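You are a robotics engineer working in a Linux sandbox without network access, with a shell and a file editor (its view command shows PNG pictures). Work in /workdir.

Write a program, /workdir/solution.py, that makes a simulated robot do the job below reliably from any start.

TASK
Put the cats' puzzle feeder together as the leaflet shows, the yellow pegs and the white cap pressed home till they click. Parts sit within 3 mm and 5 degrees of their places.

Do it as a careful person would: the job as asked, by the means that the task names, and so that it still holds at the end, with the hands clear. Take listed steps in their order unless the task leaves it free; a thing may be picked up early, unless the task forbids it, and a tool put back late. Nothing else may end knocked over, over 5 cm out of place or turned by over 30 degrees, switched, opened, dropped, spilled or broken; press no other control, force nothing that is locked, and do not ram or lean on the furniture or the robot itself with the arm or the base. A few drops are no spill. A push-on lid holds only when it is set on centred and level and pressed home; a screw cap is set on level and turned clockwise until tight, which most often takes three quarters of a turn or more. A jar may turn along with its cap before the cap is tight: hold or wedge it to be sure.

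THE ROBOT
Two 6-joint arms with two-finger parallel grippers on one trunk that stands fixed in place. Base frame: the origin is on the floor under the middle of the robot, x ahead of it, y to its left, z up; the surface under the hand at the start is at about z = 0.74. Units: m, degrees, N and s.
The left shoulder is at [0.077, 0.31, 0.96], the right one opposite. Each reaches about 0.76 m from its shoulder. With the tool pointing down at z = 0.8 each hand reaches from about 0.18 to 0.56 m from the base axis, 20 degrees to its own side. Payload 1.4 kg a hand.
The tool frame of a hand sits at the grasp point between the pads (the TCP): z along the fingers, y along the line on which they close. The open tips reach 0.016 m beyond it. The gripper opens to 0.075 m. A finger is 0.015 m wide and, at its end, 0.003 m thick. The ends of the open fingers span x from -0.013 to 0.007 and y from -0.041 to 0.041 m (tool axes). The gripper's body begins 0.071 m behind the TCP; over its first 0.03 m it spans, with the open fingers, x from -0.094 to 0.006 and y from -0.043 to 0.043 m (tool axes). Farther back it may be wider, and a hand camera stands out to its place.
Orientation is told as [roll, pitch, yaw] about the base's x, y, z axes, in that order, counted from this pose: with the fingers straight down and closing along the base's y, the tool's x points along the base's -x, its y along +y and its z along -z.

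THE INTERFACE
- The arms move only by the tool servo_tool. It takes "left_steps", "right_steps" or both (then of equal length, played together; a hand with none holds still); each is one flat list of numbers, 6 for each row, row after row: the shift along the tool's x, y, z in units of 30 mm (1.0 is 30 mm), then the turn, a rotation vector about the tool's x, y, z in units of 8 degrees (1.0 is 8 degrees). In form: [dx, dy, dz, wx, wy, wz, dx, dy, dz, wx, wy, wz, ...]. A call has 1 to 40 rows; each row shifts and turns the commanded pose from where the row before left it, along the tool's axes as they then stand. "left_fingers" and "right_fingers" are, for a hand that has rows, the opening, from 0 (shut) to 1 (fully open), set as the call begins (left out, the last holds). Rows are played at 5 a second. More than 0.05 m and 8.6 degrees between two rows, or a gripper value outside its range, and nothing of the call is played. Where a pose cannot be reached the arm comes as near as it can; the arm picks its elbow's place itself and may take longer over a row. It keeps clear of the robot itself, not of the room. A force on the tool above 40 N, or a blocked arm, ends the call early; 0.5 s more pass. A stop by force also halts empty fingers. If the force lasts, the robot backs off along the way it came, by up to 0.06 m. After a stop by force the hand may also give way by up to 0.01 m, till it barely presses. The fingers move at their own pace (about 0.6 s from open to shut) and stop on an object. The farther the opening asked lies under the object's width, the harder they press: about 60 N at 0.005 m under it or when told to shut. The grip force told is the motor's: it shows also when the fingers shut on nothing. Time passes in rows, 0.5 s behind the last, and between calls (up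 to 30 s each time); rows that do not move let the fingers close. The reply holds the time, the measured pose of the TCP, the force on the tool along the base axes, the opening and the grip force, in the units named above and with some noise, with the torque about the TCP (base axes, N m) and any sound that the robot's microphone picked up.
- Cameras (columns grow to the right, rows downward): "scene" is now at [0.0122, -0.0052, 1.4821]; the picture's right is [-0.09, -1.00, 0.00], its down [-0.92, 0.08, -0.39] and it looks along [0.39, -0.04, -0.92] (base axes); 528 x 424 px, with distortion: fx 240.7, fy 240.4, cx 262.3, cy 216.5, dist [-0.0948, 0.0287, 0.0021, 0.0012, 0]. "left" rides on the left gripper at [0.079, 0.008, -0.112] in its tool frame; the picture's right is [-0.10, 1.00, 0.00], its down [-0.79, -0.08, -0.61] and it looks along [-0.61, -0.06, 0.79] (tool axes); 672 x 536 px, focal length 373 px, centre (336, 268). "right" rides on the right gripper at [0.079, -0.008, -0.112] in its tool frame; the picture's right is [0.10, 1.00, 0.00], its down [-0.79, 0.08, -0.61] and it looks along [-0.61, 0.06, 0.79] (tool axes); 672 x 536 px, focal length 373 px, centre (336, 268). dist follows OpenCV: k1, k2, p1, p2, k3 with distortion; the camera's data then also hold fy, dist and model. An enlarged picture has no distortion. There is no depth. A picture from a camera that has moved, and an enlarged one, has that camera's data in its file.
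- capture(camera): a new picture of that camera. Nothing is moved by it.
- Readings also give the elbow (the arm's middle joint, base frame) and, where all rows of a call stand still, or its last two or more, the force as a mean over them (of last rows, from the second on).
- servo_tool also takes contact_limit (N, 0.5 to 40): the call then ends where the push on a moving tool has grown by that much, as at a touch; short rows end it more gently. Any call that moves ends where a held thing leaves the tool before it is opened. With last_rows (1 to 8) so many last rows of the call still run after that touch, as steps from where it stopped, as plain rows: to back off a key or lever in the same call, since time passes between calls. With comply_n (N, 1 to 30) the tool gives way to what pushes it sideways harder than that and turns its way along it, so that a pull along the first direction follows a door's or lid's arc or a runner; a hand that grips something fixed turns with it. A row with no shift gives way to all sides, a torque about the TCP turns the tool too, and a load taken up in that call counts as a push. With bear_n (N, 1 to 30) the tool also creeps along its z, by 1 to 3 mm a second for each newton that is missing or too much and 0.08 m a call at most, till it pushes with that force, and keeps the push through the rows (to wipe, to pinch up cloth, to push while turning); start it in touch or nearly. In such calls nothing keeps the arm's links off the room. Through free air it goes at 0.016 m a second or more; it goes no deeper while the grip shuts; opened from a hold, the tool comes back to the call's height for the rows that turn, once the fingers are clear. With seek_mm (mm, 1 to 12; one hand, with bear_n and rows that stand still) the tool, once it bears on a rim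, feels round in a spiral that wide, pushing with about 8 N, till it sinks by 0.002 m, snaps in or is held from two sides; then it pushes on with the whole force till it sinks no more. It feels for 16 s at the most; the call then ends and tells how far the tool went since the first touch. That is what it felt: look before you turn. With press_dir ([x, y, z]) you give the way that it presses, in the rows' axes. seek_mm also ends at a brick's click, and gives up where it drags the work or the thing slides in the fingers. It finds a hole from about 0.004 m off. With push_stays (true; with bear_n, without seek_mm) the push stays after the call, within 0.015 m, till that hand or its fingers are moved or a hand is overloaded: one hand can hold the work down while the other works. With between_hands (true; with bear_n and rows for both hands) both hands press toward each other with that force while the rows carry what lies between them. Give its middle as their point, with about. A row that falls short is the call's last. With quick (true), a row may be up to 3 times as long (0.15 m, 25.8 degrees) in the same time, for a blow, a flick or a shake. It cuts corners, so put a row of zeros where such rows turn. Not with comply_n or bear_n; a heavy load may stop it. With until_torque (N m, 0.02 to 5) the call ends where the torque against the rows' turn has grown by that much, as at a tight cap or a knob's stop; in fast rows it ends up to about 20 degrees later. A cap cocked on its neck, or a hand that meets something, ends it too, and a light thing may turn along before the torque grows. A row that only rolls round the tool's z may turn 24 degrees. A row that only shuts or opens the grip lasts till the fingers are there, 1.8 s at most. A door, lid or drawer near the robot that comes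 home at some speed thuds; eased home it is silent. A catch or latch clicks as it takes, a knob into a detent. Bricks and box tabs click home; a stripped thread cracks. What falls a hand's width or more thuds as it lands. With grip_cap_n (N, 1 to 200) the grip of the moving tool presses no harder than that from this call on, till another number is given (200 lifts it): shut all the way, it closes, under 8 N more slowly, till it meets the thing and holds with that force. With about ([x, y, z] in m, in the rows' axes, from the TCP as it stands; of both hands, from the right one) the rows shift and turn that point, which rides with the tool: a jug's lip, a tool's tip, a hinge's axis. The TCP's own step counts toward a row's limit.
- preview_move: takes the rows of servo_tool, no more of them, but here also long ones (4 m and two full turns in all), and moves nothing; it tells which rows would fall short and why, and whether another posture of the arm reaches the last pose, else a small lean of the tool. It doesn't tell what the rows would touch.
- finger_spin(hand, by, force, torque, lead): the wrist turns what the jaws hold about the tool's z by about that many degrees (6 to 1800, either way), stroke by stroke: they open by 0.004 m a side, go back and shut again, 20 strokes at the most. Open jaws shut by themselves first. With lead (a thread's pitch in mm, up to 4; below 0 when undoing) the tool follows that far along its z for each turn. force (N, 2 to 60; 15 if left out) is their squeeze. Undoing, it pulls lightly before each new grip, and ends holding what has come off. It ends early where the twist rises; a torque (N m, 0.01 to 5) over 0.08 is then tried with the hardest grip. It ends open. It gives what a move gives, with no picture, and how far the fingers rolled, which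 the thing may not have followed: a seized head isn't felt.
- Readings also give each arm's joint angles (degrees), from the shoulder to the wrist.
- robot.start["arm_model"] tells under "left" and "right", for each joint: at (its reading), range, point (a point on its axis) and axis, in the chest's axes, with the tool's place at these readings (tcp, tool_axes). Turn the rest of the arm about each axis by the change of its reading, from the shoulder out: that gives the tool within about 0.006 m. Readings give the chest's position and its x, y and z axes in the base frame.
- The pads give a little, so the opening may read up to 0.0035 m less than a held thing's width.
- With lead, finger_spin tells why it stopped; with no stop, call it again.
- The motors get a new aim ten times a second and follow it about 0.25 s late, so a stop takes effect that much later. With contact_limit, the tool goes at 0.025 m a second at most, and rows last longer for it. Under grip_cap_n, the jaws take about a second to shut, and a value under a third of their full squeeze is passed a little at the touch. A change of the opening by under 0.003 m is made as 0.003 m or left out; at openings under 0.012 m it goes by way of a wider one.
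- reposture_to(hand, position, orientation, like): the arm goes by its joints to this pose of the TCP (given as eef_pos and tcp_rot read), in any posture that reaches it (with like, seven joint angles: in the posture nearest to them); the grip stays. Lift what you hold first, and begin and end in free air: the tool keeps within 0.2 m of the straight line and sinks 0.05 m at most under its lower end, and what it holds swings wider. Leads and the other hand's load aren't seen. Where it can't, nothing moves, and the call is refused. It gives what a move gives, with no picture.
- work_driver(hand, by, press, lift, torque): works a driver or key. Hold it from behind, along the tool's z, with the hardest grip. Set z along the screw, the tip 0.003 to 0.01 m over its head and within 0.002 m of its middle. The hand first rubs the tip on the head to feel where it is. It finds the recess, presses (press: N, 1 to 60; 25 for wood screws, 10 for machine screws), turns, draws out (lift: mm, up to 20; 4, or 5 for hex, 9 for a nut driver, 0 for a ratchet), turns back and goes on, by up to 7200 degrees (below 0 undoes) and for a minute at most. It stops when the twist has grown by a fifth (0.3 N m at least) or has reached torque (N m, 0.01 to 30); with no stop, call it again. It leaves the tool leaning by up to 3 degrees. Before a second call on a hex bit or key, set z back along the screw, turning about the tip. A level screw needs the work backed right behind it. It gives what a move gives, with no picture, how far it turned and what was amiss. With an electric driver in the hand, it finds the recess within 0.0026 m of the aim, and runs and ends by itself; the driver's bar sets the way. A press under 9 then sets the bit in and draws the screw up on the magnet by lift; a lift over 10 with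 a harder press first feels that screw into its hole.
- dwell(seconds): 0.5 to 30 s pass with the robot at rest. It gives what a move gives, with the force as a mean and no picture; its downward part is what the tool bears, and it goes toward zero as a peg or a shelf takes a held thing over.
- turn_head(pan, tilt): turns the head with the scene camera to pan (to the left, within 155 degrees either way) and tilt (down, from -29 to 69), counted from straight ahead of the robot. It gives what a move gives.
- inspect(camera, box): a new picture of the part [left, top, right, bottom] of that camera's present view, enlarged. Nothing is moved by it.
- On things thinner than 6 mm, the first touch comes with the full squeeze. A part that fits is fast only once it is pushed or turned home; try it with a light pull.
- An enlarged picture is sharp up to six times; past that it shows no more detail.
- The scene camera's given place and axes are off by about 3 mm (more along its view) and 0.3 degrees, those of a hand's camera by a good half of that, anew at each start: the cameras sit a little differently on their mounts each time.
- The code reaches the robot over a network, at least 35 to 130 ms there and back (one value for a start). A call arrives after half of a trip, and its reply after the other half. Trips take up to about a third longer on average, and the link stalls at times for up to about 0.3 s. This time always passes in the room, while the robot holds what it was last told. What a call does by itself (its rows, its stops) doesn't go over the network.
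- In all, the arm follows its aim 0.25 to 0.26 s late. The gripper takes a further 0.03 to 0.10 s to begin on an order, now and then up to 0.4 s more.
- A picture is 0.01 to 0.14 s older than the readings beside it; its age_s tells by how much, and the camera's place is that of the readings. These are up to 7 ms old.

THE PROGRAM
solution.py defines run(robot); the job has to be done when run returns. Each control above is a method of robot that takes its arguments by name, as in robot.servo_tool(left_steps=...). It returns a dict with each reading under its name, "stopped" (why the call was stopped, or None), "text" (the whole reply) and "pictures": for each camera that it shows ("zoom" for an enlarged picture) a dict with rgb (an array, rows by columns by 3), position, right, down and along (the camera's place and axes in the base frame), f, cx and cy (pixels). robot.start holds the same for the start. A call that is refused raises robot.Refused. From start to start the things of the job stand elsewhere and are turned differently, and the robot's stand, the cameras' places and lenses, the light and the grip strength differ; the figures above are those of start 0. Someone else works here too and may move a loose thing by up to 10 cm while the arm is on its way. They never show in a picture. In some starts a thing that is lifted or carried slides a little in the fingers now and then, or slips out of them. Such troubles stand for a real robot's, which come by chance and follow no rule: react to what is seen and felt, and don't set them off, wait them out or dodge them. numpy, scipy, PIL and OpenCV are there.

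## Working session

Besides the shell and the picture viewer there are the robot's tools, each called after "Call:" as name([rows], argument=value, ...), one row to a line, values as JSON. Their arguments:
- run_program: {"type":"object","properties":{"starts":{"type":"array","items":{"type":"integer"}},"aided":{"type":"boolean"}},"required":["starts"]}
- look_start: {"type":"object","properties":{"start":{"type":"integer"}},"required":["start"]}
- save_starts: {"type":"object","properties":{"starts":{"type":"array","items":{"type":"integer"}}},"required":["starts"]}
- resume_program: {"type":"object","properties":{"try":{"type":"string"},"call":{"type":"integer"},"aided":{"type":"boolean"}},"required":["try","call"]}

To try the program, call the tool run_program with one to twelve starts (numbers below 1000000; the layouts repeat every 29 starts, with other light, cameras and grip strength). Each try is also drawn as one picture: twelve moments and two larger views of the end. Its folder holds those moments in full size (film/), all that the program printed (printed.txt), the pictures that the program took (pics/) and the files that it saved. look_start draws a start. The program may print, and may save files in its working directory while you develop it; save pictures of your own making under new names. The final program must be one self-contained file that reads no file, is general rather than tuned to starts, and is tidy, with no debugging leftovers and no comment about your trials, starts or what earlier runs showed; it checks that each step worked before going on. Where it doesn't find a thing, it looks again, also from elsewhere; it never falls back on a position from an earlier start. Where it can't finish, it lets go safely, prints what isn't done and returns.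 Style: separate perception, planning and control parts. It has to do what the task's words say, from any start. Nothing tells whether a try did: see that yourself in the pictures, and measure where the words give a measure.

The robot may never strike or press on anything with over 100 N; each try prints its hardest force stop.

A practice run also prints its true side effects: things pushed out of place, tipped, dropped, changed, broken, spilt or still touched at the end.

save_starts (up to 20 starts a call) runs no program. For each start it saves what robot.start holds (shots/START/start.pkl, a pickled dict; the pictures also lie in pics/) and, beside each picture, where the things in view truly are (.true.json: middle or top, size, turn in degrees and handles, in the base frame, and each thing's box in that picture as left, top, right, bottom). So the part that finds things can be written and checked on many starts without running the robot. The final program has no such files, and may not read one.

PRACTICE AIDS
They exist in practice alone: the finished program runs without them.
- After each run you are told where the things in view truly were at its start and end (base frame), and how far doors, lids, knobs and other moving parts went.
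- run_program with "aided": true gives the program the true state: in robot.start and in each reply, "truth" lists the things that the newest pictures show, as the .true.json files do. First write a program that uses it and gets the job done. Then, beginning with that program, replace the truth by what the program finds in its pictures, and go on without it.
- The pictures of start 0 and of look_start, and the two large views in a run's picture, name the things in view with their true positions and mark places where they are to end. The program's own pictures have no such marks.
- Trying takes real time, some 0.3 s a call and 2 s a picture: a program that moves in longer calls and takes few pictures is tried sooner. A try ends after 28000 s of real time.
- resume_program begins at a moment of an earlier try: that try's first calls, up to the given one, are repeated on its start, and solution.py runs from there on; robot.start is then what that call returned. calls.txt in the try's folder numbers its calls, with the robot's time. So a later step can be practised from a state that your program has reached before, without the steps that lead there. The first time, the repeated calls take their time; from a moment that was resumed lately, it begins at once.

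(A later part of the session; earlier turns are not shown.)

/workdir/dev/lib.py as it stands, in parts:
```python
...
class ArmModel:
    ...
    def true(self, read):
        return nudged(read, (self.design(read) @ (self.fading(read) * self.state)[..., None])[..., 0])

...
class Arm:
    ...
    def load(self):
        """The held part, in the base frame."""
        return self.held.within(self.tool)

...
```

Call:
resume_program(try="014_start7", call=848, aided=true)

```text
start 7: the program ran to its end; ended at 910 s after 11 calls; force stops 0; side effects: none; picture: runs/019_start7/film.png
truly, at the start (base frame, m): puzzle board middle [0.445, -0.057, 0.773], turned 98.0 degrees; treat cup middle [0.464, 0.19, 0.763], turned 66.0 degrees; cup lid middle [0.311, 0.385, 0.754], turned -152.0 degrees; treat cup middle [0.468, 0.3, 0.764], turned 86.0 degrees; cup lid middle [0.585, 0.401, 0.754], turned -103.0 degrees; treat cup middle [0.617, 0.249, 0.764], turned 159.0 degrees; cup lid middle [0.506, 0.424, 0.754], turned 106.0 degrees; paw tunnel middle [0.62, -0.424, 0.777], turned -86.0 degrees; paddle spinner middle [0.526, -0.431, 0.76], turned -41.0 degrees; puzzle peg middle [0.34, -0.381, 0.747], turned 137.0 degrees; puzzle peg middle [0.505, -0.345, 0.777], turned 4.0 degrees; puzzle peg middle [0.658, -0.487, 0.747], turned -88.0 degrees; puzzle peg middle [0.641, -0.364, 0.753], turned 98.0 degrees; axle cap middle [0.394, -0.407, 0.749], turned -132.0 degrees; spinner board middle [0.538, -0.395, 0.75], turned -86.0 degrees; cup board middle [0.53, 0.275, 0.743], turned -90.0 degrees
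truly, at the end (base frame, m): puzzle board middle [0.373, -0.011, 0.773], turned 121.0 degrees; treat cup middle [0.279, 0.037, 0.77], turned 99.0 degrees; cup lid middle [0.327, -0.039, 0.795], turned 139.0 degrees; treat cup middle [0.374, -0.117, 0.77], turned 42.0 degrees; cup lid middle [0.279, 0.037, 0.795], turned -163.0 degrees; treat cup middle [0.326, -0.04, 0.77], turned 165.0 degrees; cup lid middle [0.374, -0.117, 0.795], turned 30.0 degrees; paw tunnel middle [0.466, -0.072, 0.784], turned -57.0 degrees; paddle spinner middle [0.525, -0.431, 0.76], turned -41.0 degrees; puzzle peg middle [0.407, -0.024, 0.784], turned -54.0 degrees; puzzle peg middle [0.451, 0.003, 0.783], turned 64.0 degrees; puzzle peg middle [0.425, 0.048, 0.783], turned 76.0 degrees; puzzle peg middle [0.38, 0.02, 0.783], turned -127.0 degrees; axle cap middle [0.394, -0.407, 0.749], turned -132.0 degrees; cup board middle [0.53, 0.275, 0.743], turned -90.0 degrees; puzzle leaflet middle [0.798, -0.108, 0.873], turned -88.0 degrees
left [0.3816 0.0165 0.8209] [-1.4, -9.8, -48.4] [-0.8, 0.1, 3.1]
ease t 897.1 [-0.3 -0.4  0.7] [-0.   0.  -0.1] [-0.2, 0.2, -0.6] 0.0138 ["stopped in row 2 (left hand): the force on the tool changed by as much as was asked; the commanded pose now lies on the row's line, as far along as the tool got"]
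bear t 898.7 [-0.4 -0.4 -1.7] [-0.1 -0.1 -0.1] [-1.2, 0.4, 5.5] 0.0138 []
ease t 899.6 [-0.4 -0.4  0.1] [-0.   0.  -0.1] [-1.0, 0.0, -0.1] 0.0138 ["stopped in row 2 (left hand): the force on the tool changed by as much as was asked; the commanded pose now lies on the row's line, as far along as the tool got"]
bear t 904.2 [ -0.8  -1.1 -13.4] [-0.1 -0.1  0. ] [-4.6, 4.9, 27.9] 0.0138 ['heard: snap']
ease t 905.1 [-3.7  1.5 -9.8] [0.3 0.4 0.1] [0.2, -0.7, 1.5] 0.0138 ["stopped in row 2 (left hand): the force on the tool changed by as much as was asked; the commanded pose now lies on the row's line, as far along as the tool got"]
open t 906.7 [-1.8 -0.6 -9.9] [-0.1  0.   0.1] [-1.6, 1.1, 0.7] 0.0297 []
step t 907.5 [-2.3  0.2 -6.9] [0.2 0.3 0.1] [0.6, -0.2, -1.2] 0.0297 []
step t 908.3 [-2.4  0.8  3. ] [0.  0.1 0.2] [3.3, -3.5, -2.0] 0.0297 []
step t 909.1 [-2.4  0.4 13.7] [0.1 0.2 0.1] [-1.3, 1.1, -1.1] 0.0297 []
step t 909.9 [-2.4  0.3 22.5] [0.2 0.3 0.1] [-3.8, 2.9, 0.0] 0.0297 []
```

```bash
cd /workdir; ls v | head -50; ls shots | head -3; python3 - <<'E'
import json,glob
f=sorted(glob.glob('/workdir/shots/*/pics/*scene*.true.json'))[0]
d=json.load(open(f))
print(f, type(d)); 
for t in (d if isinstance(d,list) else d.get('things',d)):
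    print(json.dumps(t)[:300])
E
```

```text
m.png
m0.png
m2.png
m7.png
0
1
10
/workdir/shots/0/pics/000_scene.true.json <class 'dict'>
{"name": "puzzle board", "centre": [0.49, -0.049, 0.773], "size": [0.3, 0.2, 0.066], "yaw": -135.0, "tilt": 0, "foot_top_z": [0.74, 0.806], "box": [211, 135, 313, 219]}
{"name": "treat cup", "centre": [0.461, 0.209, 0.764], "size": [0.046, 0.046, 0.036], "yaw": -170.0, "tilt": 0, "foot_top_z": [0.746, 0.782], "box": [181, 177, 197, 194]}
{"name": "cup lid", "centre": [0.286, 0.275, 0.754], "size": [0.048, 0.048, 0.029], "yaw": -71.0, "tilt": 0, "foot_top_z": [0.74, 0.769], "box": [161, 229, 176, 243]}
{"name": "treat cup", "centre": [0.443, 0.411, 0.758], "size": [0.046, 0.046, 0.036], "yaw": 97.0, "tilt": 0, "foot_top_z": [0.74, 0.776], "box": [123, 187, 141, 204]}
{"name": "cup lid", "centre": [0.53, 0.317, 0.76], "size": [0.048, 0.048, 0.029], "yaw": -90.0, "tilt": 0, "foot_top_z": [0.746, 0.775], "box": [154, 167, 167, 179]}
{"name": "treat cup", "centre": [0.561, 0.416, 0.758], "size": [0.046, 0.046, 0.036], "yaw": 158.0, "tilt": 0, "foot_top_z": [0.74, 0.776], "box": [127, 160, 144, 175]}
{"name": "cup lid", "centre": [0.55, 0.248, 0.76], "size": [0.048, 0.048, 0.029], "yaw": -10.0, "tilt": 0, "foot_top_z": [0.746, 0.775], "box": [173, 161, 186, 172]}
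{"name": "paw tunnel", "centre": [0.61, -0.42, 0.777], "size": [0.053, 0.056, 0.058], "yaw": -90.0, "tilt": 0, "foot_top_z": [0.748, 0.805], "box": [345, 127, 364, 147]}
{"name": "paddle spinner", "centre": [0.48, -0.457, 0.76], "size": [0.076, 0.076, 0.029], "yaw": -135.0, "tilt": 0, "foot_top_z": [0.746, 0.775], "box": [362, 160, 382, 177]}
{"name": "puzzle peg", "centre": [0.348, -0.347, 0.747], "size": [0.016, 0.016, 0.058], "yaw": -165.0, "tilt": 91, "foot_top_z": [0.737, 0.758], "box": [343, 200, 359, 209]}
{"name": "puzzle peg", "centre": [0.662, -0.327, 0.752], "size": [0.016, 0.016, 0.058], "yaw": -74.0, "tilt": 100, "foot_top_z": [0.738, 0.766], "box": [324, 128, 331, 138]}
{"name": "puzzle peg", "centre": [0.555, -0.393, 0.754], "size": [0.016, 0.016, 0.058], "yaw": 95.0, "tilt": 91, "foot_top_z": [0.745, 0.762], "box": [342, 150, 358, 157]}
{"name": "puzzle peg", "centre": [0.66, -0.359, 0.753], "size": [0.016, 0.016, 0.058], "yaw": 56.0, "tilt": 102, "foot_top_z": [0.737, 0.768], "box": [331, 128, 339, 138]}
{"name": "axle cap", "centre": [0.363, -0.426, 0.749], "size": [0.018, 0.018, 0.018], "yaw": -146.0, "tilt": 0, "foot_top_z": [0.74, 0.758], "box": [368, 195, 375, 202]}
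{"name": "cup board", "centre": [0.53, 0.275, 0.743], "size": [0.16, 0.25, 0.006], "yaw": -90.0, "tilt": 0, "foot_top_z": [0.74, 0.746], "box": [148, 145, 196, 206]}
{"name": "spinner board", "centre": [0.53, -0.385, 0.75], "size": [0.17, 0.25, 0.02], "yaw": -90.0, "tilt": 0, "foot_top_z": [0.74, 0.76], "box": [321, 134, 379, 191]}
```

```bash
cd /workdir && python3 - <<'E'
import json,glob
d=json.load(open('/workdir/shots/0/pics/000_scene.true.json')); print([k for k in d]); print({k:v for k,v in d.items() if k!='things'})
E
ls runs | head -20; grep -l inspect runs/00*/calls.txt; ls runs/001*/pics | head -20
```

```text
['time_s', 'things']
{'time_s': 0.0}
002_start0
003_start0
004_start0
004_start7
005_start10
006_start1
006_start10
006_start13
006_start2
006_start3
006_start4
006_start7
007_start13
007_start4
008_start4
009_start4
010_start0
010_start1
011_start3
012_start3
runs/002_start0/calls.txt
runs/003_start0/calls.txt
runs/004_start0/calls.txt
runs/004_start7/calls.txt
runs/005_start10/calls.txt
runs/006_start1/calls.txt
runs/006_start10/calls.txt
runs/006_start13/calls.txt
runs/006_start2/calls.txt
runs/006_start3/calls.txt
runs/006_start4/calls.txt
runs/006_start7/calls.txt
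runs/007_start13/calls.txt
runs/007_start4/calls.txt
runs/008_start4/calls.txtls: cannot access 'runs/001*/pics': No such file or directory
```

```bash
cd /workdir && ls runs/002_start0/pics | head -30; ls runs/003_start0/pics | head -30; ls dev
```

```text
000_left.json
000_left.png
000_right.json
000_right.png
000_scene.json
000_scene.png
001_zoom.json
001_zoom.png
002_zoom.json
002_zoom.png
003_zoom.json
003_zoom.png
004_zoom.json
004_zoom.png
006_zoom.json
006_zoom.png
000_left.json
000_left.png
000_right.json
000_right.png
000_scene.json
000_scene.png
073_right.json
073_right.png
074_zoom.json
074_zoom.png
body.py
build.py
dbg.py
e1.py
e2.py
e3.py
err.pkl
fits.pkl
g1.py
g2.py
g3.py
g4.py
kin.py
lib.py
lk.py
p1.py
p2.py
r1.py
s1.py
s2.py
scenes.pkl
shapefit.py
spP.pkl
t1.py
t10.py
t11.py
t2.py
t3.py
t4.py
t5.py
t6.py
t7.py
t8.py
t9.py
u1.py
u2.py
vis.py
x0.py
x1.py
x1b.py
x2.py
x2b.py
x3.py
x4.py
x5.py
x6.py
y1.py
y2.py
```

```bash
cd /workdir && wc -l src/*.py && ls dev runs
```

```text
   121 src/a_geometry.py
    90 src/b_robot.py
   174 src/c_things.py
   319 src/d_vision.py
   380 src/e_finding.py
   188 src/f_hands.py
   542 src/g_planning.py
   495 src/h_control.py
  2309 total
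dev:
body.py
build.py
dbg.py
e1.py
e2.py
e3.py
err.pkl
fits.pkl
g1.py
g2.py
g3.py
g4.py
kin.py
lib.py
lk.py
p1.py
p2.py
r1.py
s1.py
s2.py
scenes.pkl
shapefit.py
spP.pkl
t1.py
t10.py
t11.py
t2.py
t3.py
t4.py
t5.py
t6.py
t7.py
t8.py
t9.py
u1.py
u2.py
vis.py
x0.py
x1.py
x1b.py
x2.py
x2b.py
x3.py
x4.py
x5.py
x6.py
y1.py
y2.py

runs:
002_start0
003_start0
004_start0
004_start7
005_start10
006_start1
006_start10
006_start13
006_start2
006_start3
006_start4
006_start7
007_start13
007_start4
008_start4
009_start4
010_start0
010_start1
011_start3
012_start3
013_start3
014_start1
014_start3
014_start4
014_start7
015_start7
016_start7
017_start7
018_start3
019_start7
```

```bash
cd /workdir && cat src/a_geometry.py src/b_robot.py src/c_things.py
```

```text
"""Puts the cats' puzzle feeder together with two arms.

The file has five parts: geometry, models (robot and things), perception, planning and control.
Poses are 4 x 4 matrices, or stacks of them, in the base frame; lengths are in metres and angles in degrees.
"""
import itertools
from collections import Counter
from contextlib import suppress
from dataclasses import dataclass, replace

import cv2
import numpy as np
from scipy.ndimage import gaussian_filter1d, map_coordinates
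from scipy.spatial import ConvexHull, KDTree
from scipy.spatial.transform import Rotation
import pickle, time, sys, traceback  #dbg
VERBOSE = False  #dbg
def log(*a): pass  #dbg

# ======================================================================================================================
# Geometry
# ======================================================================================================================

X, Y, Z = np.eye(3)


def unit(v):
    v = np.asarray(v, float)
    return v / np.maximum(np.linalg.norm(v, axis=-1, keepdims=True), 1e-12)


def turn(rotvec):
    """The rotation matrix of a rotation vector (radians)."""
    return Rotation.from_rotvec(rotvec).as_matrix()


def rot(axis, degrees):
    return turn(np.multiply.outer(np.radians(degrees), unit(axis)))


def rotvec_of(rotation):
    return Rotation.from_matrix(rotation).as_rotvec()


def turn_onto(a, b):
    """The shortest rotation that takes direction a onto direction b."""
    a, b = unit(a), unit(b)
    axis = np.cross(a, b)
    if np.linalg.norm(axis) < 1e-9:
        axis = np.cross(a, X if abs(a[0]) < 0.9 else Y)
    return turn(unit(axis) * np.arctan2(np.linalg.norm(np.cross(a, b)), a @ b))


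def angle_between(a, b):
    return np.degrees(np.arccos(np.clip(unit(a) @ unit(b), -1, 1)))


def heading(v):
    return np.degrees(np.arctan2(v[1], v[0]))


def wrap(degrees, period=360):
    return (degrees + period / 2) % period - period / 2


def ramp(value, low, high):
    return np.clip((value - low) / (high - low), 0, 1)


def pose(rotation=np.eye(3), position=(0, 0, 0)):
    t = np.zeros(np.broadcast_shapes(np.shape(rotation)[:-2], np.shape(position)[:-1]) + (4, 4))
    t[..., :3, :3], t[..., :3, 3], t[..., 3, 3] = rotation, position, 1
    return t


def inverse(t):
    back = np.swapaxes(t[..., :3, :3], -1, -2)
    return pose(back, -(back @ t[..., :3, 3:])[..., 0])


def apply(t, points):
    """Points as moved by a pose; a stack of poses gives a stack of results."""
    points = np.asarray(points, float)
    return points @ np.swapaxes(t[..., :3, :3], -1, -2) + (t[..., :3, 3] if points.ndim == 1 else t[..., None, :3, 3])


def shifted(t, offset):
    return pose(t[..., :3, :3], t[..., :3, 3] + offset)


def raised(t, height):
    return shifted(t, np.multiply.outer(height, Z))


def turned_about(t, point, rotation):
    return pose(rotation, point) @ shifted(t, -np.asarray(point))


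def nudged(t, twist):
    """The pose shifted by twist[:3] and turned by twist[3:] about its own origin, along the outer axes."""
    return pose(turn(twist[..., 3:]) @ t[..., :3, :3], t[..., :3, 3] + twist[..., :3])


def twist_between(a, b):
    """The twist that nudges pose a onto pose b."""
    return np.concatenate([b[..., :3, 3] - a[..., :3, 3], rotvec_of(b[..., :3, :3] @ inverse(a)[..., :3, :3])], -1)


def gap(a, b):
    """The distance and the angle between two poses."""
    twist = twist_between(a, b)
    return np.linalg.norm(twist[..., :3], axis=-1), np.degrees(np.linalg.norm(twist[..., 3:], axis=-1))


def blend(a, b, step=0.03, swing=7.0):
    """Evenly spaced poses on the straight way from a to b, both included."""
    distance, angle = gap(a, b)
    count = int(max(1, np.ceil(distance / step), np.ceil(angle / swing)))
    return nudged(a, np.outer(np.linspace(0, 1, count + 1), twist_between(a, b)))


# ======================================================================================================================
# Models: the robot
# ======================================================================================================================

SIDE = {"left": 1, "right": -1}
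DOWN = np.diag([-1.0, 1.0, -1.0])  # the tool's axes with the fingers straight down
SHOULDER_OUT, UPPER_ARM, FOREARM, FOREARM_BEND, WRIST = 0.02, 0.264, 0.2522, 13.76, 0.074
WRIST_TO_TCP = np.array([0.044, 0.0, 0.1664])
JOINT_RANGE = np.array([[-110, 110], [-88, 118], [2, 175], [-88, 88], [-88, 88], [-118, 118]], float)
STRAIGHT_ELBOW = FOREARM_BEND + 8  # the elbow is kept this far from its stretched position
OPEN = 0.075
TIP = 0.0155  # how far the fingertips reach beyond the TCP

# Slices through a finger: z, the span in x, and the inner and outer face's distance from the pad's plane.
FINGER = np.array([[15.5, -4, 4, 0, 2], [13.8, -5.4, 7, 0, 2.5], [-12.5, -25, 7, 0, 7.2], [-33, -49, 7, 2.5, 15.6],
                   [-45, -63, 7, 2, 20], [-52, -95, 7, 2, 24], [-70, -96, 7, 2, 24]]) / 1000


def shoulder(side):
    return np.array([0.06, 0.3 * SIDE[side], 0.96])


def arm_frames(q, side):
    """A point on each joint's axis, the axes, and the tool's pose.

    The angles are: the arm's heading, three pitches, the wrist's sideways lean and the hand's spin.
    """
    yaw, lift, elbow, pitch, lean, spin = np.moveaxis(q, -1, 0)
    base = rot(Z, yaw)
    pitched = base @ rot(Y, lift + elbow + pitch - 180)
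    leaned = pitched @ rot(X, lean)
    tool = leaned @ rot(Z, spin) @ DOWN
    links = [base[..., 0] * 0 + shoulder(side), base[..., 0] * SHOULDER_OUT, (base @ rot(Y, lift))[..., 2] * UPPER_ARM,
             (base @ rot(Y, lift + elbow - FOREARM_BEND))[..., 2] * FOREARM, -pitched[..., 2] * WRIST, base[..., 0] * 0]
    points = np.cumsum(np.stack(links, -2), -2)
    axes = np.stack([base[..., 2], base[..., 1], base[..., 1], base[..., 1], pitched[..., 0], leaned[..., 2]], -2)
    return points, axes, pose(tool, points[..., 5, :] + tool @ WRIST_TO_TCP)


def forward(q, side):
    return arm_frames(q, side)[2]


def solve_arm(poses, side):
    """The joint angles for one or many tool poses, and how many degrees they stay inside their ranges."""
    poses = np.asarray(poses)
    axes = poses[..., :3, :3]
    centre = poses[..., :3, 3] - axes @ WRIST_TO_TCP - shoulder(side)
    yaw = np.arctan2(centre[..., 1], centre[..., 0])
    m = axes @ DOWN
    along = np.cos(yaw)[..., None] * m[..., 0, :] + np.sin(yaw)[..., None] * m[..., 1, :]
    across = -np.sin(yaw)[..., None] * m[..., 0, :] + np.cos(yaw)[..., None] * m[..., 1, :]
    lean = np.arcsin(np.clip(-across[..., 2], -1, 1))
    pitch = np.arctan2(along[..., 2], m[..., 2, 2])
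    spin = np.arctan2(across[..., 0], across[..., 1])
    out = np.hypot(centre[..., 0], centre[..., 1]) - SHOULDER_OUT + WRIST * np.sin(pitch)
    up = centre[..., 2] + WRIST * np.cos(pitch)
    cosine = (out ** 2 + up ** 2 - UPPER_ARM ** 2 - FOREARM ** 2) / (2 * UPPER_ARM * FOREARM)
    bend = np.arccos(np.clip(cosine, -1, 1))
    lift = np.arctan2(out, up) - np.arctan2(FOREARM * np.sin(bend), UPPER_ARM + FOREARM * np.cos(bend))
    elbow = bend + np.radians(FOREARM_BEND)
    q = np.degrees(np.stack([yaw, lift, elbow, pitch + np.pi - lift - elbow, lean, spin], -1))
    margin = np.minimum(q - JOINT_RANGE[:, 0], JOINT_RANGE[:, 1] - q).min(-1)
    return q, np.minimum(margin, (q[..., 2] - STRAIGHT_ELBOW) / 2 - 100 * np.maximum(cosine - 1, 0))


def box_corners(low, high):
    return np.array(list(itertools.product(*zip(low, high))), float)


def block(low, high):
    """A box between two corners that are given in millimetres."""
    return box_corners(low, high) / 1000


def finger_pieces(sign, offset, slices=FINGER):
    """A finger as convex pieces (corner points in the tool's frame), with its pad that far from the middle."""
    cuts = [box_corners((x0, sign * (offset + y0), z), (x1, sign * (offset + y1), z)) for z, x0, x1, y0, y1 in slices]
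    return [np.vstack(pair) for pair in zip(cuts[:-1], cuts[1:])]


PALM = block((-95, -43, -100), (8, 43, -61))
WRIST_AND_CAMERA = [block((-85, -40, -260), (0, 40, -100)), block((70, -24, -142), (102, 24, -104)),
                    block((0, -15, -150), (70, 15, -115))]


def hand_pieces(width):
    return finger_pieces(1, width / 2) + finger_pieces(-1, width / 2) + [PALM]


# ======================================================================================================================
# Models: the feeder and its parts
# ======================================================================================================================

def ring(radius, z, count=32, middle=(0, 0)):
    a = (np.arange(count) + 0.5) * 2 * np.pi / count
    return np.c_[middle[0] + radius * np.cos(a), middle[1] + radius * np.sin(a), np.full(count, z)]


def lathe(*profile, middle=(0, 0), count=32):
    """A convex round piece from (radius, height) pairs in millimetres."""
    return np.vstack([ring(r / 1000, z / 1000, count, middle) for r, z in profile])


def prism(corners, half_length):
    """A convex piece from (x, z) corners in millimetres, drawn out along y."""
    return np.array([(x, y, z) for x, z in corners for y in (-half_length, half_length)]) / 1000


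def surface_points(pieces, spacing):
    """Points all over the faces of convex pieces, about that far apart, with the pieces' corners."""
    points = []
    for piece in pieces:
        for a, b, c in piece[ConvexHull(piece).simplices]:
            count = int(max(np.linalg.norm(b - a), np.linalg.norm(c - a), np.linalg.norm(c - b)) / spacing * 1.5) + 1
            i, j = np.tril_indices(count + 1)
            points.append(a + np.outer(count - i, b - a) / count + np.outer(j, c - a) / count)
    points = np.vstack(list(pieces) + points)
    return points[np.unique(np.rint(points / spacing), axis=0, return_index=True)[1]]


def tunnel_pieces():
    arc = np.radians(np.linspace(0, 180, 13))
    wall = [[(r * np.cos(a), 2.5 + r * np.sin(a)) for r in (23.2, 26.5)] for a in arc]
    pieces = [prism(a + b, 28) for a, b in zip(wall[:-1], wall[1:])]
    for s in (1, -1):
        pieces.append(prism([(s * x, z) for x in (23.2, 26.5) for z in (-17, 2.5)], 28))
        pieces.append(prism([(s * x, z) for x, z in ((17.5, -17), (26.5, -17), (17.5, -12), (23.2, -8))], 28))
    return pieces + [lathe((1.8, -29), (3.5, -27), (3.5, -17), middle=(s * 0.0215, 0), count=16) for s in (1, -1)]


def spinner_pieces():
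    paddle = np.vstack([block((-38, -1, -13.5), (38, 1, 2.6)), block((-37, -2, -13.5), (37, 2, 2.6)),
                        block((-37, -1, -14.5), (37, 1, 3.6))])
    return [lathe((11.1, -14.5), (11.1, 14.5)), paddle, paddle @ rot(Z, 90)]


@dataclass(eq=False)
class Kind:
    """A sort of part. Its frame lies in the middle of its bounding box, with z up as it sits on the feeder."""
    name: str
    pieces: list  # convex pieces
    colour: tuple  # hue, hue tolerance, least saturation; None for white
    area: float  # the least area that it shows
    depth: float  # how far it goes in or on
    capture: float  # from how far off its chamfers lead it in
    clicks: bool = False
    rims: tuple = ()  # circles: radius, height, facing up (1) or down (-1), darker (1) or lighter (-1) within
    period: int = 0  # the turn about z after which it looks the same; 0 for round parts

    def __post_init__(self):
        self.skin = surface_points(self.pieces, 0.003)
        self.radius = np.linalg.norm(self.skin, axis=1).max()
        self.bottom = self.skin[:, 2].min()


CUP = Kind("cup", [lathe((21.5, -18), (23, -16.5), (23, 18))], (180, 22, 0.42), 16e-4, 0.014, 0.002,
           rims=((0.0197, 0.018, 1, 1),))
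LID = Kind("lid", [lathe((18, -14.5), (19.5, -7.2)), lathe((24, -7.2), (24, -4.3), (23, -3.4)),
                   lathe((7.5, -4), (7.3, 12), (5, 14.5))], (21, 7, 0.46), 12e-4, 0.0075, 0.002)
TUNNEL = Kind("tunnel", tunnel_pieces(), (102, 28, 0.35), 12e-4, 0.012, 0.002, period=180)
PEG = Kind("peg", [lathe((3.3, -29), (4.5, -27), (4.5, -17)), lathe((8, -17), (7.2, 26.8), (5.2, 29))],
           (49, 7, 0.58), 5e-4, 0.012, 0.0015, clicks=True)
SPINNER = Kind("spinner", spinner_pieces(), (219, 20, 0.45), 12e-4, 0.040, 0.002,
               rims=((0.0046, 0.014, 1, 1), (0.0046, -0.014, -1, 1)), period=90)
CAP = Kind("cap", [lathe((9, -9), (9, 7), (8.4, 8.4), (7, 9))], None, 2e-4, 0.010, 0.0015, clicks=True,
           rims=((0.0043, -0.009, -1, 1), (0.009, -0.009, -1, -1), (0.0085, 0.0083, 1, -1)))
KINDS = (CUP, LID, TUNNEL, PEG, SPINNER, CAP)

# The board's frame lies under its middle, with x along the row of wells.
BOARD_HALF, BOARD_TOP = np.array([0.15, 0.10]), 0.026
WELLS = [(-0.09, 0.055), (0.0, 0.055), (0.09, 0.055)]
PEG_HOLES = [(-0.028, -0.022), (0.024, -0.022), (-0.028, -0.074), (0.024, -0.074)]
TUNNEL_HOLES = [(-0.1215, -0.048), (-0.0785, -0.048)]
AXLE = (0.098, -0.048)
WELL_RADIUS, PEG_HOLE_RADIUS, TUNNEL_HOLE_RADIUS = 0.0237, 0.00475, 0.00395
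AXLE_PIECE = lathe((4, 26), (4, 65), (3, 66), middle=AXLE, count=16)
BOARD_PIECE = box_corners((*-BOARD_HALF, 0), (*BOARD_HALF, BOARD_TOP))

# The trays that the parts come on; the larger one bears a rack for the pegs and a stand for the tunnel.
TABLE = 0.74
CUP_TRAY = [block((-125, -80, 0), (125, 80, 6))]
SPINNER_TRAY = [block((-125, -85, 0), (125, 85, 6)), block((-110, 37, 6), (110, 65, 20)),
                block((50, -72, 6), (110, 2, 20))]


@dataclass(eq=False)
class Part:
    """A part at a pose."""
    kind: Kind
    pose: np.ndarray
    score: float = 1.0
    sunk: float = -1.0  # how much of its foot is hidden in a hole

    @property
    def position(self):
        return self.pose[:3, 3]

    @property
    def tilt(self):
        return angle_between(self.pose[:3, 2], Z)

    @property
    def foot(self):
        return apply(self.pose, self.kind.bottom * Z)

    @property
    def entry(self):
        """Where the foot of a part that is seated so begins to go in."""
        return self.foot + self.kind.depth * Z

    def pieces(self):
        return [apply(self.pose, piece) for piece in self.kind.pieces]

    def skin(self):
        return apply(self.pose, self.kind.skin)

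    def within(self, frame):
        """The same part, with its pose taken as relative to that frame."""
        return replace(self, pose=frame @ self.pose)


def seats(kind, middles, z, yaw=0):
    sunk = -1 if kind in (SPINNER, CAP) else kind.depth
    return [Part(kind, pose(rot(Z, yaw), (*middle, z)), sunk=sunk) for middle in middles]


# Where the parts end, in the board's frame and in the leaflet's order.
SEATS = (seats(CUP, WELLS, 0.030) + seats(LID, WELLS, 0.055) + seats(TUNNEL, [np.mean(TUNNEL_HOLES, 0)], 0.043)
         + seats(PEG, PEG_HOLES, 0.043) + seats(SPINNER, [AXLE], 0.0405, 45) + seats(CAP, [AXLE], 0.065))


def turn_apart(kind, a, b):
    """The angle between two orientations of a part, its symmetry allowed for."""
    if not kind.period:
        return angle_between(a[:3, 2], b[:3, 2])
    return min(gap(a, b @ pose(rot(Z, yaw)))[1] for yaw in range(0, 360, kind.period))


def spun(tilts, step, end=360):
    return [rot(Z, yaw) @ tilt for tilt in tilts for yaw in range(0, end, step)]


def resting_turns(kind):
    """The orientations in which a part rests on a flat top."""
    upright, flipped = [np.eye(3)], [rot(X, 180)]
    if kind is PEG:
        return spun([rot(X, 90)], 12)
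    if kind is SPINNER:
        return spun(upright, 10, 90) + spun([rot(X, 90) @ rot(Z, 45), rot(X, 157) @ rot(Z, 45)], 20)
    if kind is TUNNEL:
        return spun([rot(X, 23), rot(X, 90), rot(Y, 90)], 15)
    if kind is LID:
        return upright + spun([rot(X, 132)], 30)
    return upright + flipped + spun([rot(X, 90)], 15)


def likely_turns(kind):
    """The orientations in which a part may be found: also standing in holes, or propped on an edge."""
    others = {PEG: [np.eye(3)], TUNNEL: spun([np.eye(3), rot(X, 180)], 15, 180), LID: spun([rot(X, 17)], 30),
              SPINNER: spun([rot(X, 180)], 10, 90)}
    return resting_turns(kind) + others.get(kind, [])
```

```bash
cd /workdir && cat src/d_vision.py
```

```text
# ======================================================================================================================
# Perception: pictures, colours and edges
# ======================================================================================================================

TABLE_COLOUR = np.array([0.70, 0.64, 0.515])  # the table's wood under neutral light


@dataclass(eq=False)
class View:
    """A picture without distortion (colours from 0 to 1), with its camera's pose, focal length and centre."""
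    rgb: np.ndarray
    camera: np.ndarray
    f: float
    centre: np.ndarray

    @classmethod
    def of(cls, picture, camera, gains=(1, 1, 1)):
        rgb = cv2.GaussianBlur(picture["rgb"].astype(np.float32) * np.float32(gains) / 255, (0, 0), 0.6)
        return cls(rgb, camera, picture["f"], np.array([picture["cx"], picture["cy"]]) - 0.5)

    @property
    def size(self):
        return np.array(self.rgb.shape[1::-1])

    @property
    def eye(self):
        return self.camera[:3, 3]

    def local(self, points):
        return (np.asarray(points, float) - self.eye) @ self.camera[:3, :3]

    def project(self, points):
        q = self.local(points)
        return self.centre + self.f * q[..., :2] / np.maximum(q[..., 2:], 0.004)

    def scale(self, point):
        """Pixels per metre at a point."""
        return self.f / max(self.local(point)[2], 0.02)

    def on_level(self, pixels, z):
        """Where the rays through these pixels meet the level z."""
        xy = (np.asarray(pixels, float) - self.centre) / self.f
        rays = np.concatenate([xy, np.ones_like(xy[..., :1])], -1) @ self.camera[:3, :3].T
        return self.eye + rays * ((z - self.eye[2]) / rays[..., 2:])

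    def inside(self, pixels, border=0):
        return np.all((pixels >= border) & (pixels <= self.size - 1 - border), -1)

    def colours(self, pixels):
        grid = np.float32(pixels).reshape(-1, pixels.shape[-2], 2)
        return cv2.remap(self.rgb, grid, None, cv2.INTER_LINEAR, borderMode=cv2.BORDER_REPLICATE).reshape(
            *pixels.shape[:-1], 3)

    def cover(self, pieces, grow=0):
        """The mask of the pixels that these convex pieces cover, grown by so many pixels."""
        mask = np.zeros(self.size[::-1], np.uint8)
        for piece in pieces:
            if self.local(piece)[:, 2].max() > 0.02:
                hull = cv2.convexHull(np.int32(np.clip(self.project(piece), -2e4, 2e4) * 8))
                cv2.fillConvexPoly(mask, hull, 1, shift=3)
                if grow:
                    cv2.polylines(mask, [hull], True, 1, 2 * int(round(grow)) + 1, shift=3)
        return mask > 0

    def lookup(self, mask, pixels):
        """A mask's values at pixels; what lies outside the picture counts as set."""
        x, y = np.moveaxis(np.clip(np.rint(pixels).astype(int), 0, self.size - 1), -1, 0)
        return mask[y, x] | ~self.inside(pixels)

    def crop(self, point, radius):
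        """The part of the view round a point, and its window in the picture."""
        middle, half = self.project(point), radius * self.scale(point)
        low = np.clip(np.floor(middle - half), 0, self.size - 8).astype(int)
        high = np.clip(np.ceil(middle + half), low + 8, self.size).astype(int)
        window = np.s_[low[1]:high[1], low[0]:high[0]]
        return View(self.rgb[window], self.camera, self.f, self.centre - low), window

    def ground(self):
        """Where each pixel's ray meets the table's level."""
        return self.on_level(np.stack(np.meshgrid(*map(np.arange, self.size)), -1), TABLE)


def camera_pose(picture):
    return pose(np.stack([picture["right"], picture["down"], picture["along"]], 1), picture["position"])


def stitch(tiles, f=1100):
    """One picture from enlarged tiles of one camera."""
    lows = np.array([(-t["cx"] / t["f"], -t["cy"] / t["f"]) for t in tiles])
    highs = lows + [np.array(t["rgb"].shape[1::-1]) / t["f"] for t in tiles]
    centre, (width, height) = -lows.min(0) * f, ((highs.max(0) - lows.min(0)) * f).astype(int)
    rgb = np.zeros((height, width, 3), np.uint8)
    for tile, low in zip(tiles, lows):
        placing = np.c_[np.eye(2) * f / tile["f"], centre + low * f]
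        cv2.warpAffine(tile["rgb"], placing, (width, height), rgb, cv2.INTER_LINEAR, cv2.BORDER_TRANSPARENT)
    return dict(tiles[0], rgb=rgb, f=f, cx=centre[0], cy=centre[1])


def white_balance(pixels):
    """The gains that give the table's wood, which most of these pixels show, its neutral colour."""
    pixels = pixels[pixels.sum(1) >= np.percentile(pixels.sum(1), 25)].astype(float) + 0.004
    return TABLE_COLOUR / np.median(pixels / pixels[:, :1], 0) / np.median(pixels[:, 0])


def hsv(rgb):
    """Hue (degrees), saturation and value."""
    return np.moveaxis(cv2.cvtColor(np.float32(rgb).reshape(1, -1, 3), cv2.COLOR_RGB2HSV).reshape(rgb.shape), -1, 0)


def hue_near(hue, middle, tolerance):
    return ramp(np.abs(wrap(hue - middle)), tolerance + 2, tolerance - 2)


def likeness(kind, colours):
    """How much colours (hue, saturation and value) look like a kind of part, from 0 to 1."""
    hue, saturation, value = colours
    if kind.colour is None:
        return ramp(saturation, 0.23, 0.13) * ramp(value, 0.42, 0.52)
    middle, tolerance, least = kind.colour
    like = hue_near(hue, middle, tolerance) * ramp(saturation, least - 0.08, least + 0.08)
    if kind is CUP:  # its glossy wall mirrors the wood
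        like = np.maximum(like, hue_near(hue, 150, 35) * ramp(saturation, 0.16, 0.26) * ramp(hue, 100, 150))
    return like * ramp(value, 0.03, 0.07)


@dataclass
class Edges:
    """Points on a model's edges, their normals in a picture, and how far off the picture's edges were found."""
    view: View
    points: np.ndarray
    normals: np.ndarray
    offsets: np.ndarray
    weights: np.ndarray
    outer: np.ndarray  # which of them bound the thing against its background
    trust: float = 1.0  # how much they count in a fit

    def jacobian(self, origin):
        """The change of the points' places along their normals for a twist about the origin."""
        x, y, z = self.view.local(self.points).T
        nx, ny = self.normals.T
        g = (self.view.f / z)[:, None] * np.c_[nx, ny, -(nx * x + ny * y) / z] @ self.view.camera[:3, :3].T
        return np.c_[g, np.cross(self.points - origin, g)]

    def agreement(self, tolerance):
        """How many of the points have an edge close by."""
        return np.sum(self.weights * ramp(np.abs(self.offsets), 1.5 * tolerance, 0.5 * tolerance))


def silhouette(view, pieces, spacing):
    """Points on the outline of a union of convex pieces, with the outward normals in the picture."""
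    points, normals, owners, fences = [], [], [], []
    for index, piece in enumerate(pieces):
        pixels = view.project(piece)
        order = cv2.convexHull(np.float32(pixels), returnPoints=False)[:, 0]
        corners, sides = pixels[order], pixels[np.roll(order, -1)] - pixels[order]
        lengths = np.maximum(np.linalg.norm(sides, axis=1), 1e-6)
        outward = np.c_[sides[:, 1], -sides[:, 0]] / lengths[:, None]
        fences.append((outward, np.sum(outward * corners, 1)))
        ends = np.cumsum(lengths)
        along = np.arange(spacing / 2, ends[-1], max(spacing, ends[-1] / 400))
        side = np.searchsorted(ends, along)
        share = (1 - (ends[side] - along) / lengths[side])[:, None]
        points.append(piece[order[side]] * (1 - share) + piece[np.roll(order, -1)[side]] * share)
        normals.append(outward[side])
        owners.append(np.full(len(side), index))
    points, normals, owners = np.vstack(points), np.vstack(normals), np.concatenate(owners)
    probes = view.project(points) + 1.5 * normals
    free = np.ones(len(points), bool)
    for index, (outward, limit) in enumerate(fences):
        free &= (owners == index) | ((probes @ outward.T - limit).max(1) > 0)
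    return points[free], normals[free]


def curve_normals(view, points, tangents, outward):
    """The normals in the picture of a curve's points, on the side that the outward directions point to."""
    pixels = view.project(points)
    along = unit(view.project(points + 1e-4 * tangents) - pixels)
    normals = np.c_[along[:, 1], -along[:, 0]]
    return normals * np.sign(np.sum(normals * (view.project(points + 1e-4 * outward) - pixels), 1))[:, None]


def circle(view, frame, middle, radius, spacing):
    """Points on a level circle of a frame, with the outward normals in the picture."""
    count = int(np.clip(2 * np.pi * radius * view.scale(apply(frame, middle)) / spacing, 12, 48))
    spokes = ring(1, 0, count) @ frame[:3, :3].T
    points = apply(frame, middle) + radius * spokes
    return points, curve_normals(view, points, np.cross(frame[:3, 2], spokes), spokes)


STRIDE = 0.5  # pixels between the samples across an edge


def find_edges(view, points, normals, reach, hidden, strength, outer=False):
    """Searches along each normal for the best edge; strength rates the places on the colour profiles."""
    reach = max(reach, 1.5)
    pixels = view.project(points)
    clear = view.local(points)[:, 2] > 0.03
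    for along in (-3, 0, 3):
        clear &= ~view.lookup(hidden, pixels + along * normals)
    points, normals, pixels = points[clear], normals[clear], pixels[clear]
    if not len(points):
        return Edges(view, points, normals, np.zeros(0), np.zeros(0), np.zeros(0, bool))
    steps = np.arange(-np.ceil(reach / STRIDE) - 7, np.ceil(reach / STRIDE) + 8) * STRIDE
    places = pixels[:, None] + steps[:, None] * normals[:, None]
    tangents = np.c_[-normals[:, 1], normals[:, 0]][:, None]
    profiles = sum(view.colours(places + side * tangents) for side in (-1, 0, 1)) / 3
    rating = strength(profiles) * ~view.lookup(hidden, places)
    best = 6 + np.argmax((rating * (1 - 0.4 * (steps / (reach + 1)) ** 2))[:, 6:-6], 1)
    rows = np.arange(len(best))
    for _ in range(2):
        best = np.clip(best + np.sign(rating[rows, best + 1] - rating[rows, best - 1]).astype(int)
                       * (np.maximum(rating[rows, best + 1], rating[rows, best - 1]) > rating[rows, best]),
                       5, len(steps) - 6)
    before, peak, after = (rating[rows, best + k] for k in (-1, 0, 1))
    fine = np.clip((after - before) / np.maximum(2 * (2 * peak - before - after), 1e-9), -1, 1)
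    weights = ramp(peak, 0.3, 1.0) * (peak >= np.maximum(before, after))
    return Edges(view, points, normals, steps[best] + fine * STRIDE, weights, np.full(len(points), outer))


def slope(profiles):
    return gaussian_filter1d(profiles, 1.2, axis=1, order=1) / STRIDE


def beside(values, pixels):
    """Profile values that many pixels farther out."""
    index = np.clip(np.arange(values.shape[1]) + int(round(pixels / STRIDE)), 0, values.shape[1] - 1)
    return values[:, index]


def contrast(profiles, shading=1.0):
    """How fast the colour changes along the profiles; changes of brightness alone count by the given share."""
    change = slope(np.log(profiles + 0.05))
    brightness = change.mean(2)
    return np.hypot(1.5 * np.linalg.norm(change - brightness[..., None], axis=2), 1.7 * shading * brightness)


def outline_strength(kind):
    """Rates edges, and the higher where they have the kind's colour within and another without."""
    def strength(profiles):
        like = likeness(kind, hsv(profiles))
        within = np.maximum(beside(like, -2), beside(like, -3))
        without = np.minimum(beside(like, 2), beside(like, 3))
        if kind is CAP:  # its sides take on the colour of what it stands on
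            return contrast(profiles, 0.7) / 0.025 * (0.6 + 0.4 * within) * (1 - 0.5 * without)
        return contrast(profiles, 0.35) / 0.04 * (0.3 + 0.7 * within) * (1 - 0.9 * without)
    return strength


def hollow_strength(profiles):
    """Rates edges that are darker within."""
    brightness = profiles.mean(2)
    return slope(brightness) / (brightness.mean(1, keepdims=True) + 0.02) / 0.05


def board_rim_strength(profiles):
    """Rates edges that have the board's top within, and its shaded side or something paler without."""
    hue, saturation, _ = hsv(profiles)
    wood = beside(hue_near(hue, 39, 9) * ramp(saturation, 0.36, 0.46), -2.5)
    return contrast(profiles) / 0.06 * wood * np.maximum(ramp(-slope(saturation), 0.005, 0.03),
                                                         ramp(-hollow_strength(profiles), 0.7, 1.5))


def part_edges(view, part, reach, hidden):
    """A part's outline and openings, measured in a picture; reach is in metres."""
    scale = view.scale(part.position)
    spacing = max(2.5, 0.0015 * scale)
    points, normals = silhouette(view, part.pieces(), spacing)
    shown = (points - part.foot) @ part.pose[:3, 2] > part.sunk - 0.0003
    found = [find_edges(view, points[shown], normals[shown], reach * scale, hidden, outline_strength(part.kind), True)]
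    for radius, z, facing, darker in part.kind.rims:
        if facing * part.pose[:3, 2] @ unit(view.eye - apply(part.pose, (0, 0, z))) > 0.3:
            found.append(find_edges(view, *circle(view, part.pose, (0, 0, z), radius, spacing),
                                    min(reach, 0.5 * radius) * scale, hidden,
                                    lambda profiles: darker * hollow_strength(profiles)))
    return found


def refine(start, measure, spread, reaches, expected=None):
    """Fits a pose to edges.

    measure(pose, reach) gives a list of Edges; spread is the covariance of the twist by which the pose may differ
    from the expected one. Returns the pose, its covariance, and the last edges.
    """
    current, expected = start, start if expected is None else expected
    prior = np.zeros((7, 7))
    prior[:6, :6], prior[6, 6] = np.linalg.inv(spread), 1 / 0.35 ** 2  # the last unknown: outlines that seem too fat
    information = prior
    for reach in reaches:
        found = [e for e in measure(current, reach) if len(e.points)]
        if not found:
            break
        jacobian = np.vstack([np.c_[e.jacobian(current[:3, 3]), e.outer] for e in found])
        offsets = np.concatenate([e.offsets for e in found])
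        weights = np.concatenate([e.weights * e.trust for e in found])
        width = np.concatenate([np.full(len(e.points), max(0.6, 0.35 * reach * e.view.scale(e.points.mean(0))))
                                for e in found])
        weights = weights / (0.7 * width) ** 2 / max(1.0, weights.sum() / 40)
        pull = prior @ np.r_[twist_between(current, expected), 0]
        step = np.zeros(7)
        for softness in (4, 2, 1, 1):
            robust = weights / (1 + ((offsets - jacobian @ step) / (softness * width)) ** 2) ** 2
            information = prior + jacobian.T @ (robust[:, None] * jacobian)
            step = np.linalg.solve(information, pull + jacobian.T @ (robust * offsets))
        current = nudged(current, step[:6])
    return current, np.linalg.inv(information)[:6, :6], measure(current, reaches[-1])


def spread_of(shift, angle):
    """A twist's covariance from its scatter along each axis, in metres and degrees."""
    return np.diag(np.r_[np.broadcast_to(shift, 3), np.radians(np.broadcast_to(angle, 3))] ** 2)


def agreement(edges, tolerance=0.0006):
    """How many model points have an edge close by, and how many were looked at; each counts by its trust."""
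    seen = [e for e in edges if len(e.points)]
    return (sum(e.trust * e.agreement(max(0.9, tolerance * e.view.scale(e.points.mean(0)))) for e in seen),
            sum(e.trust * len(e.points) for e in seen))
```

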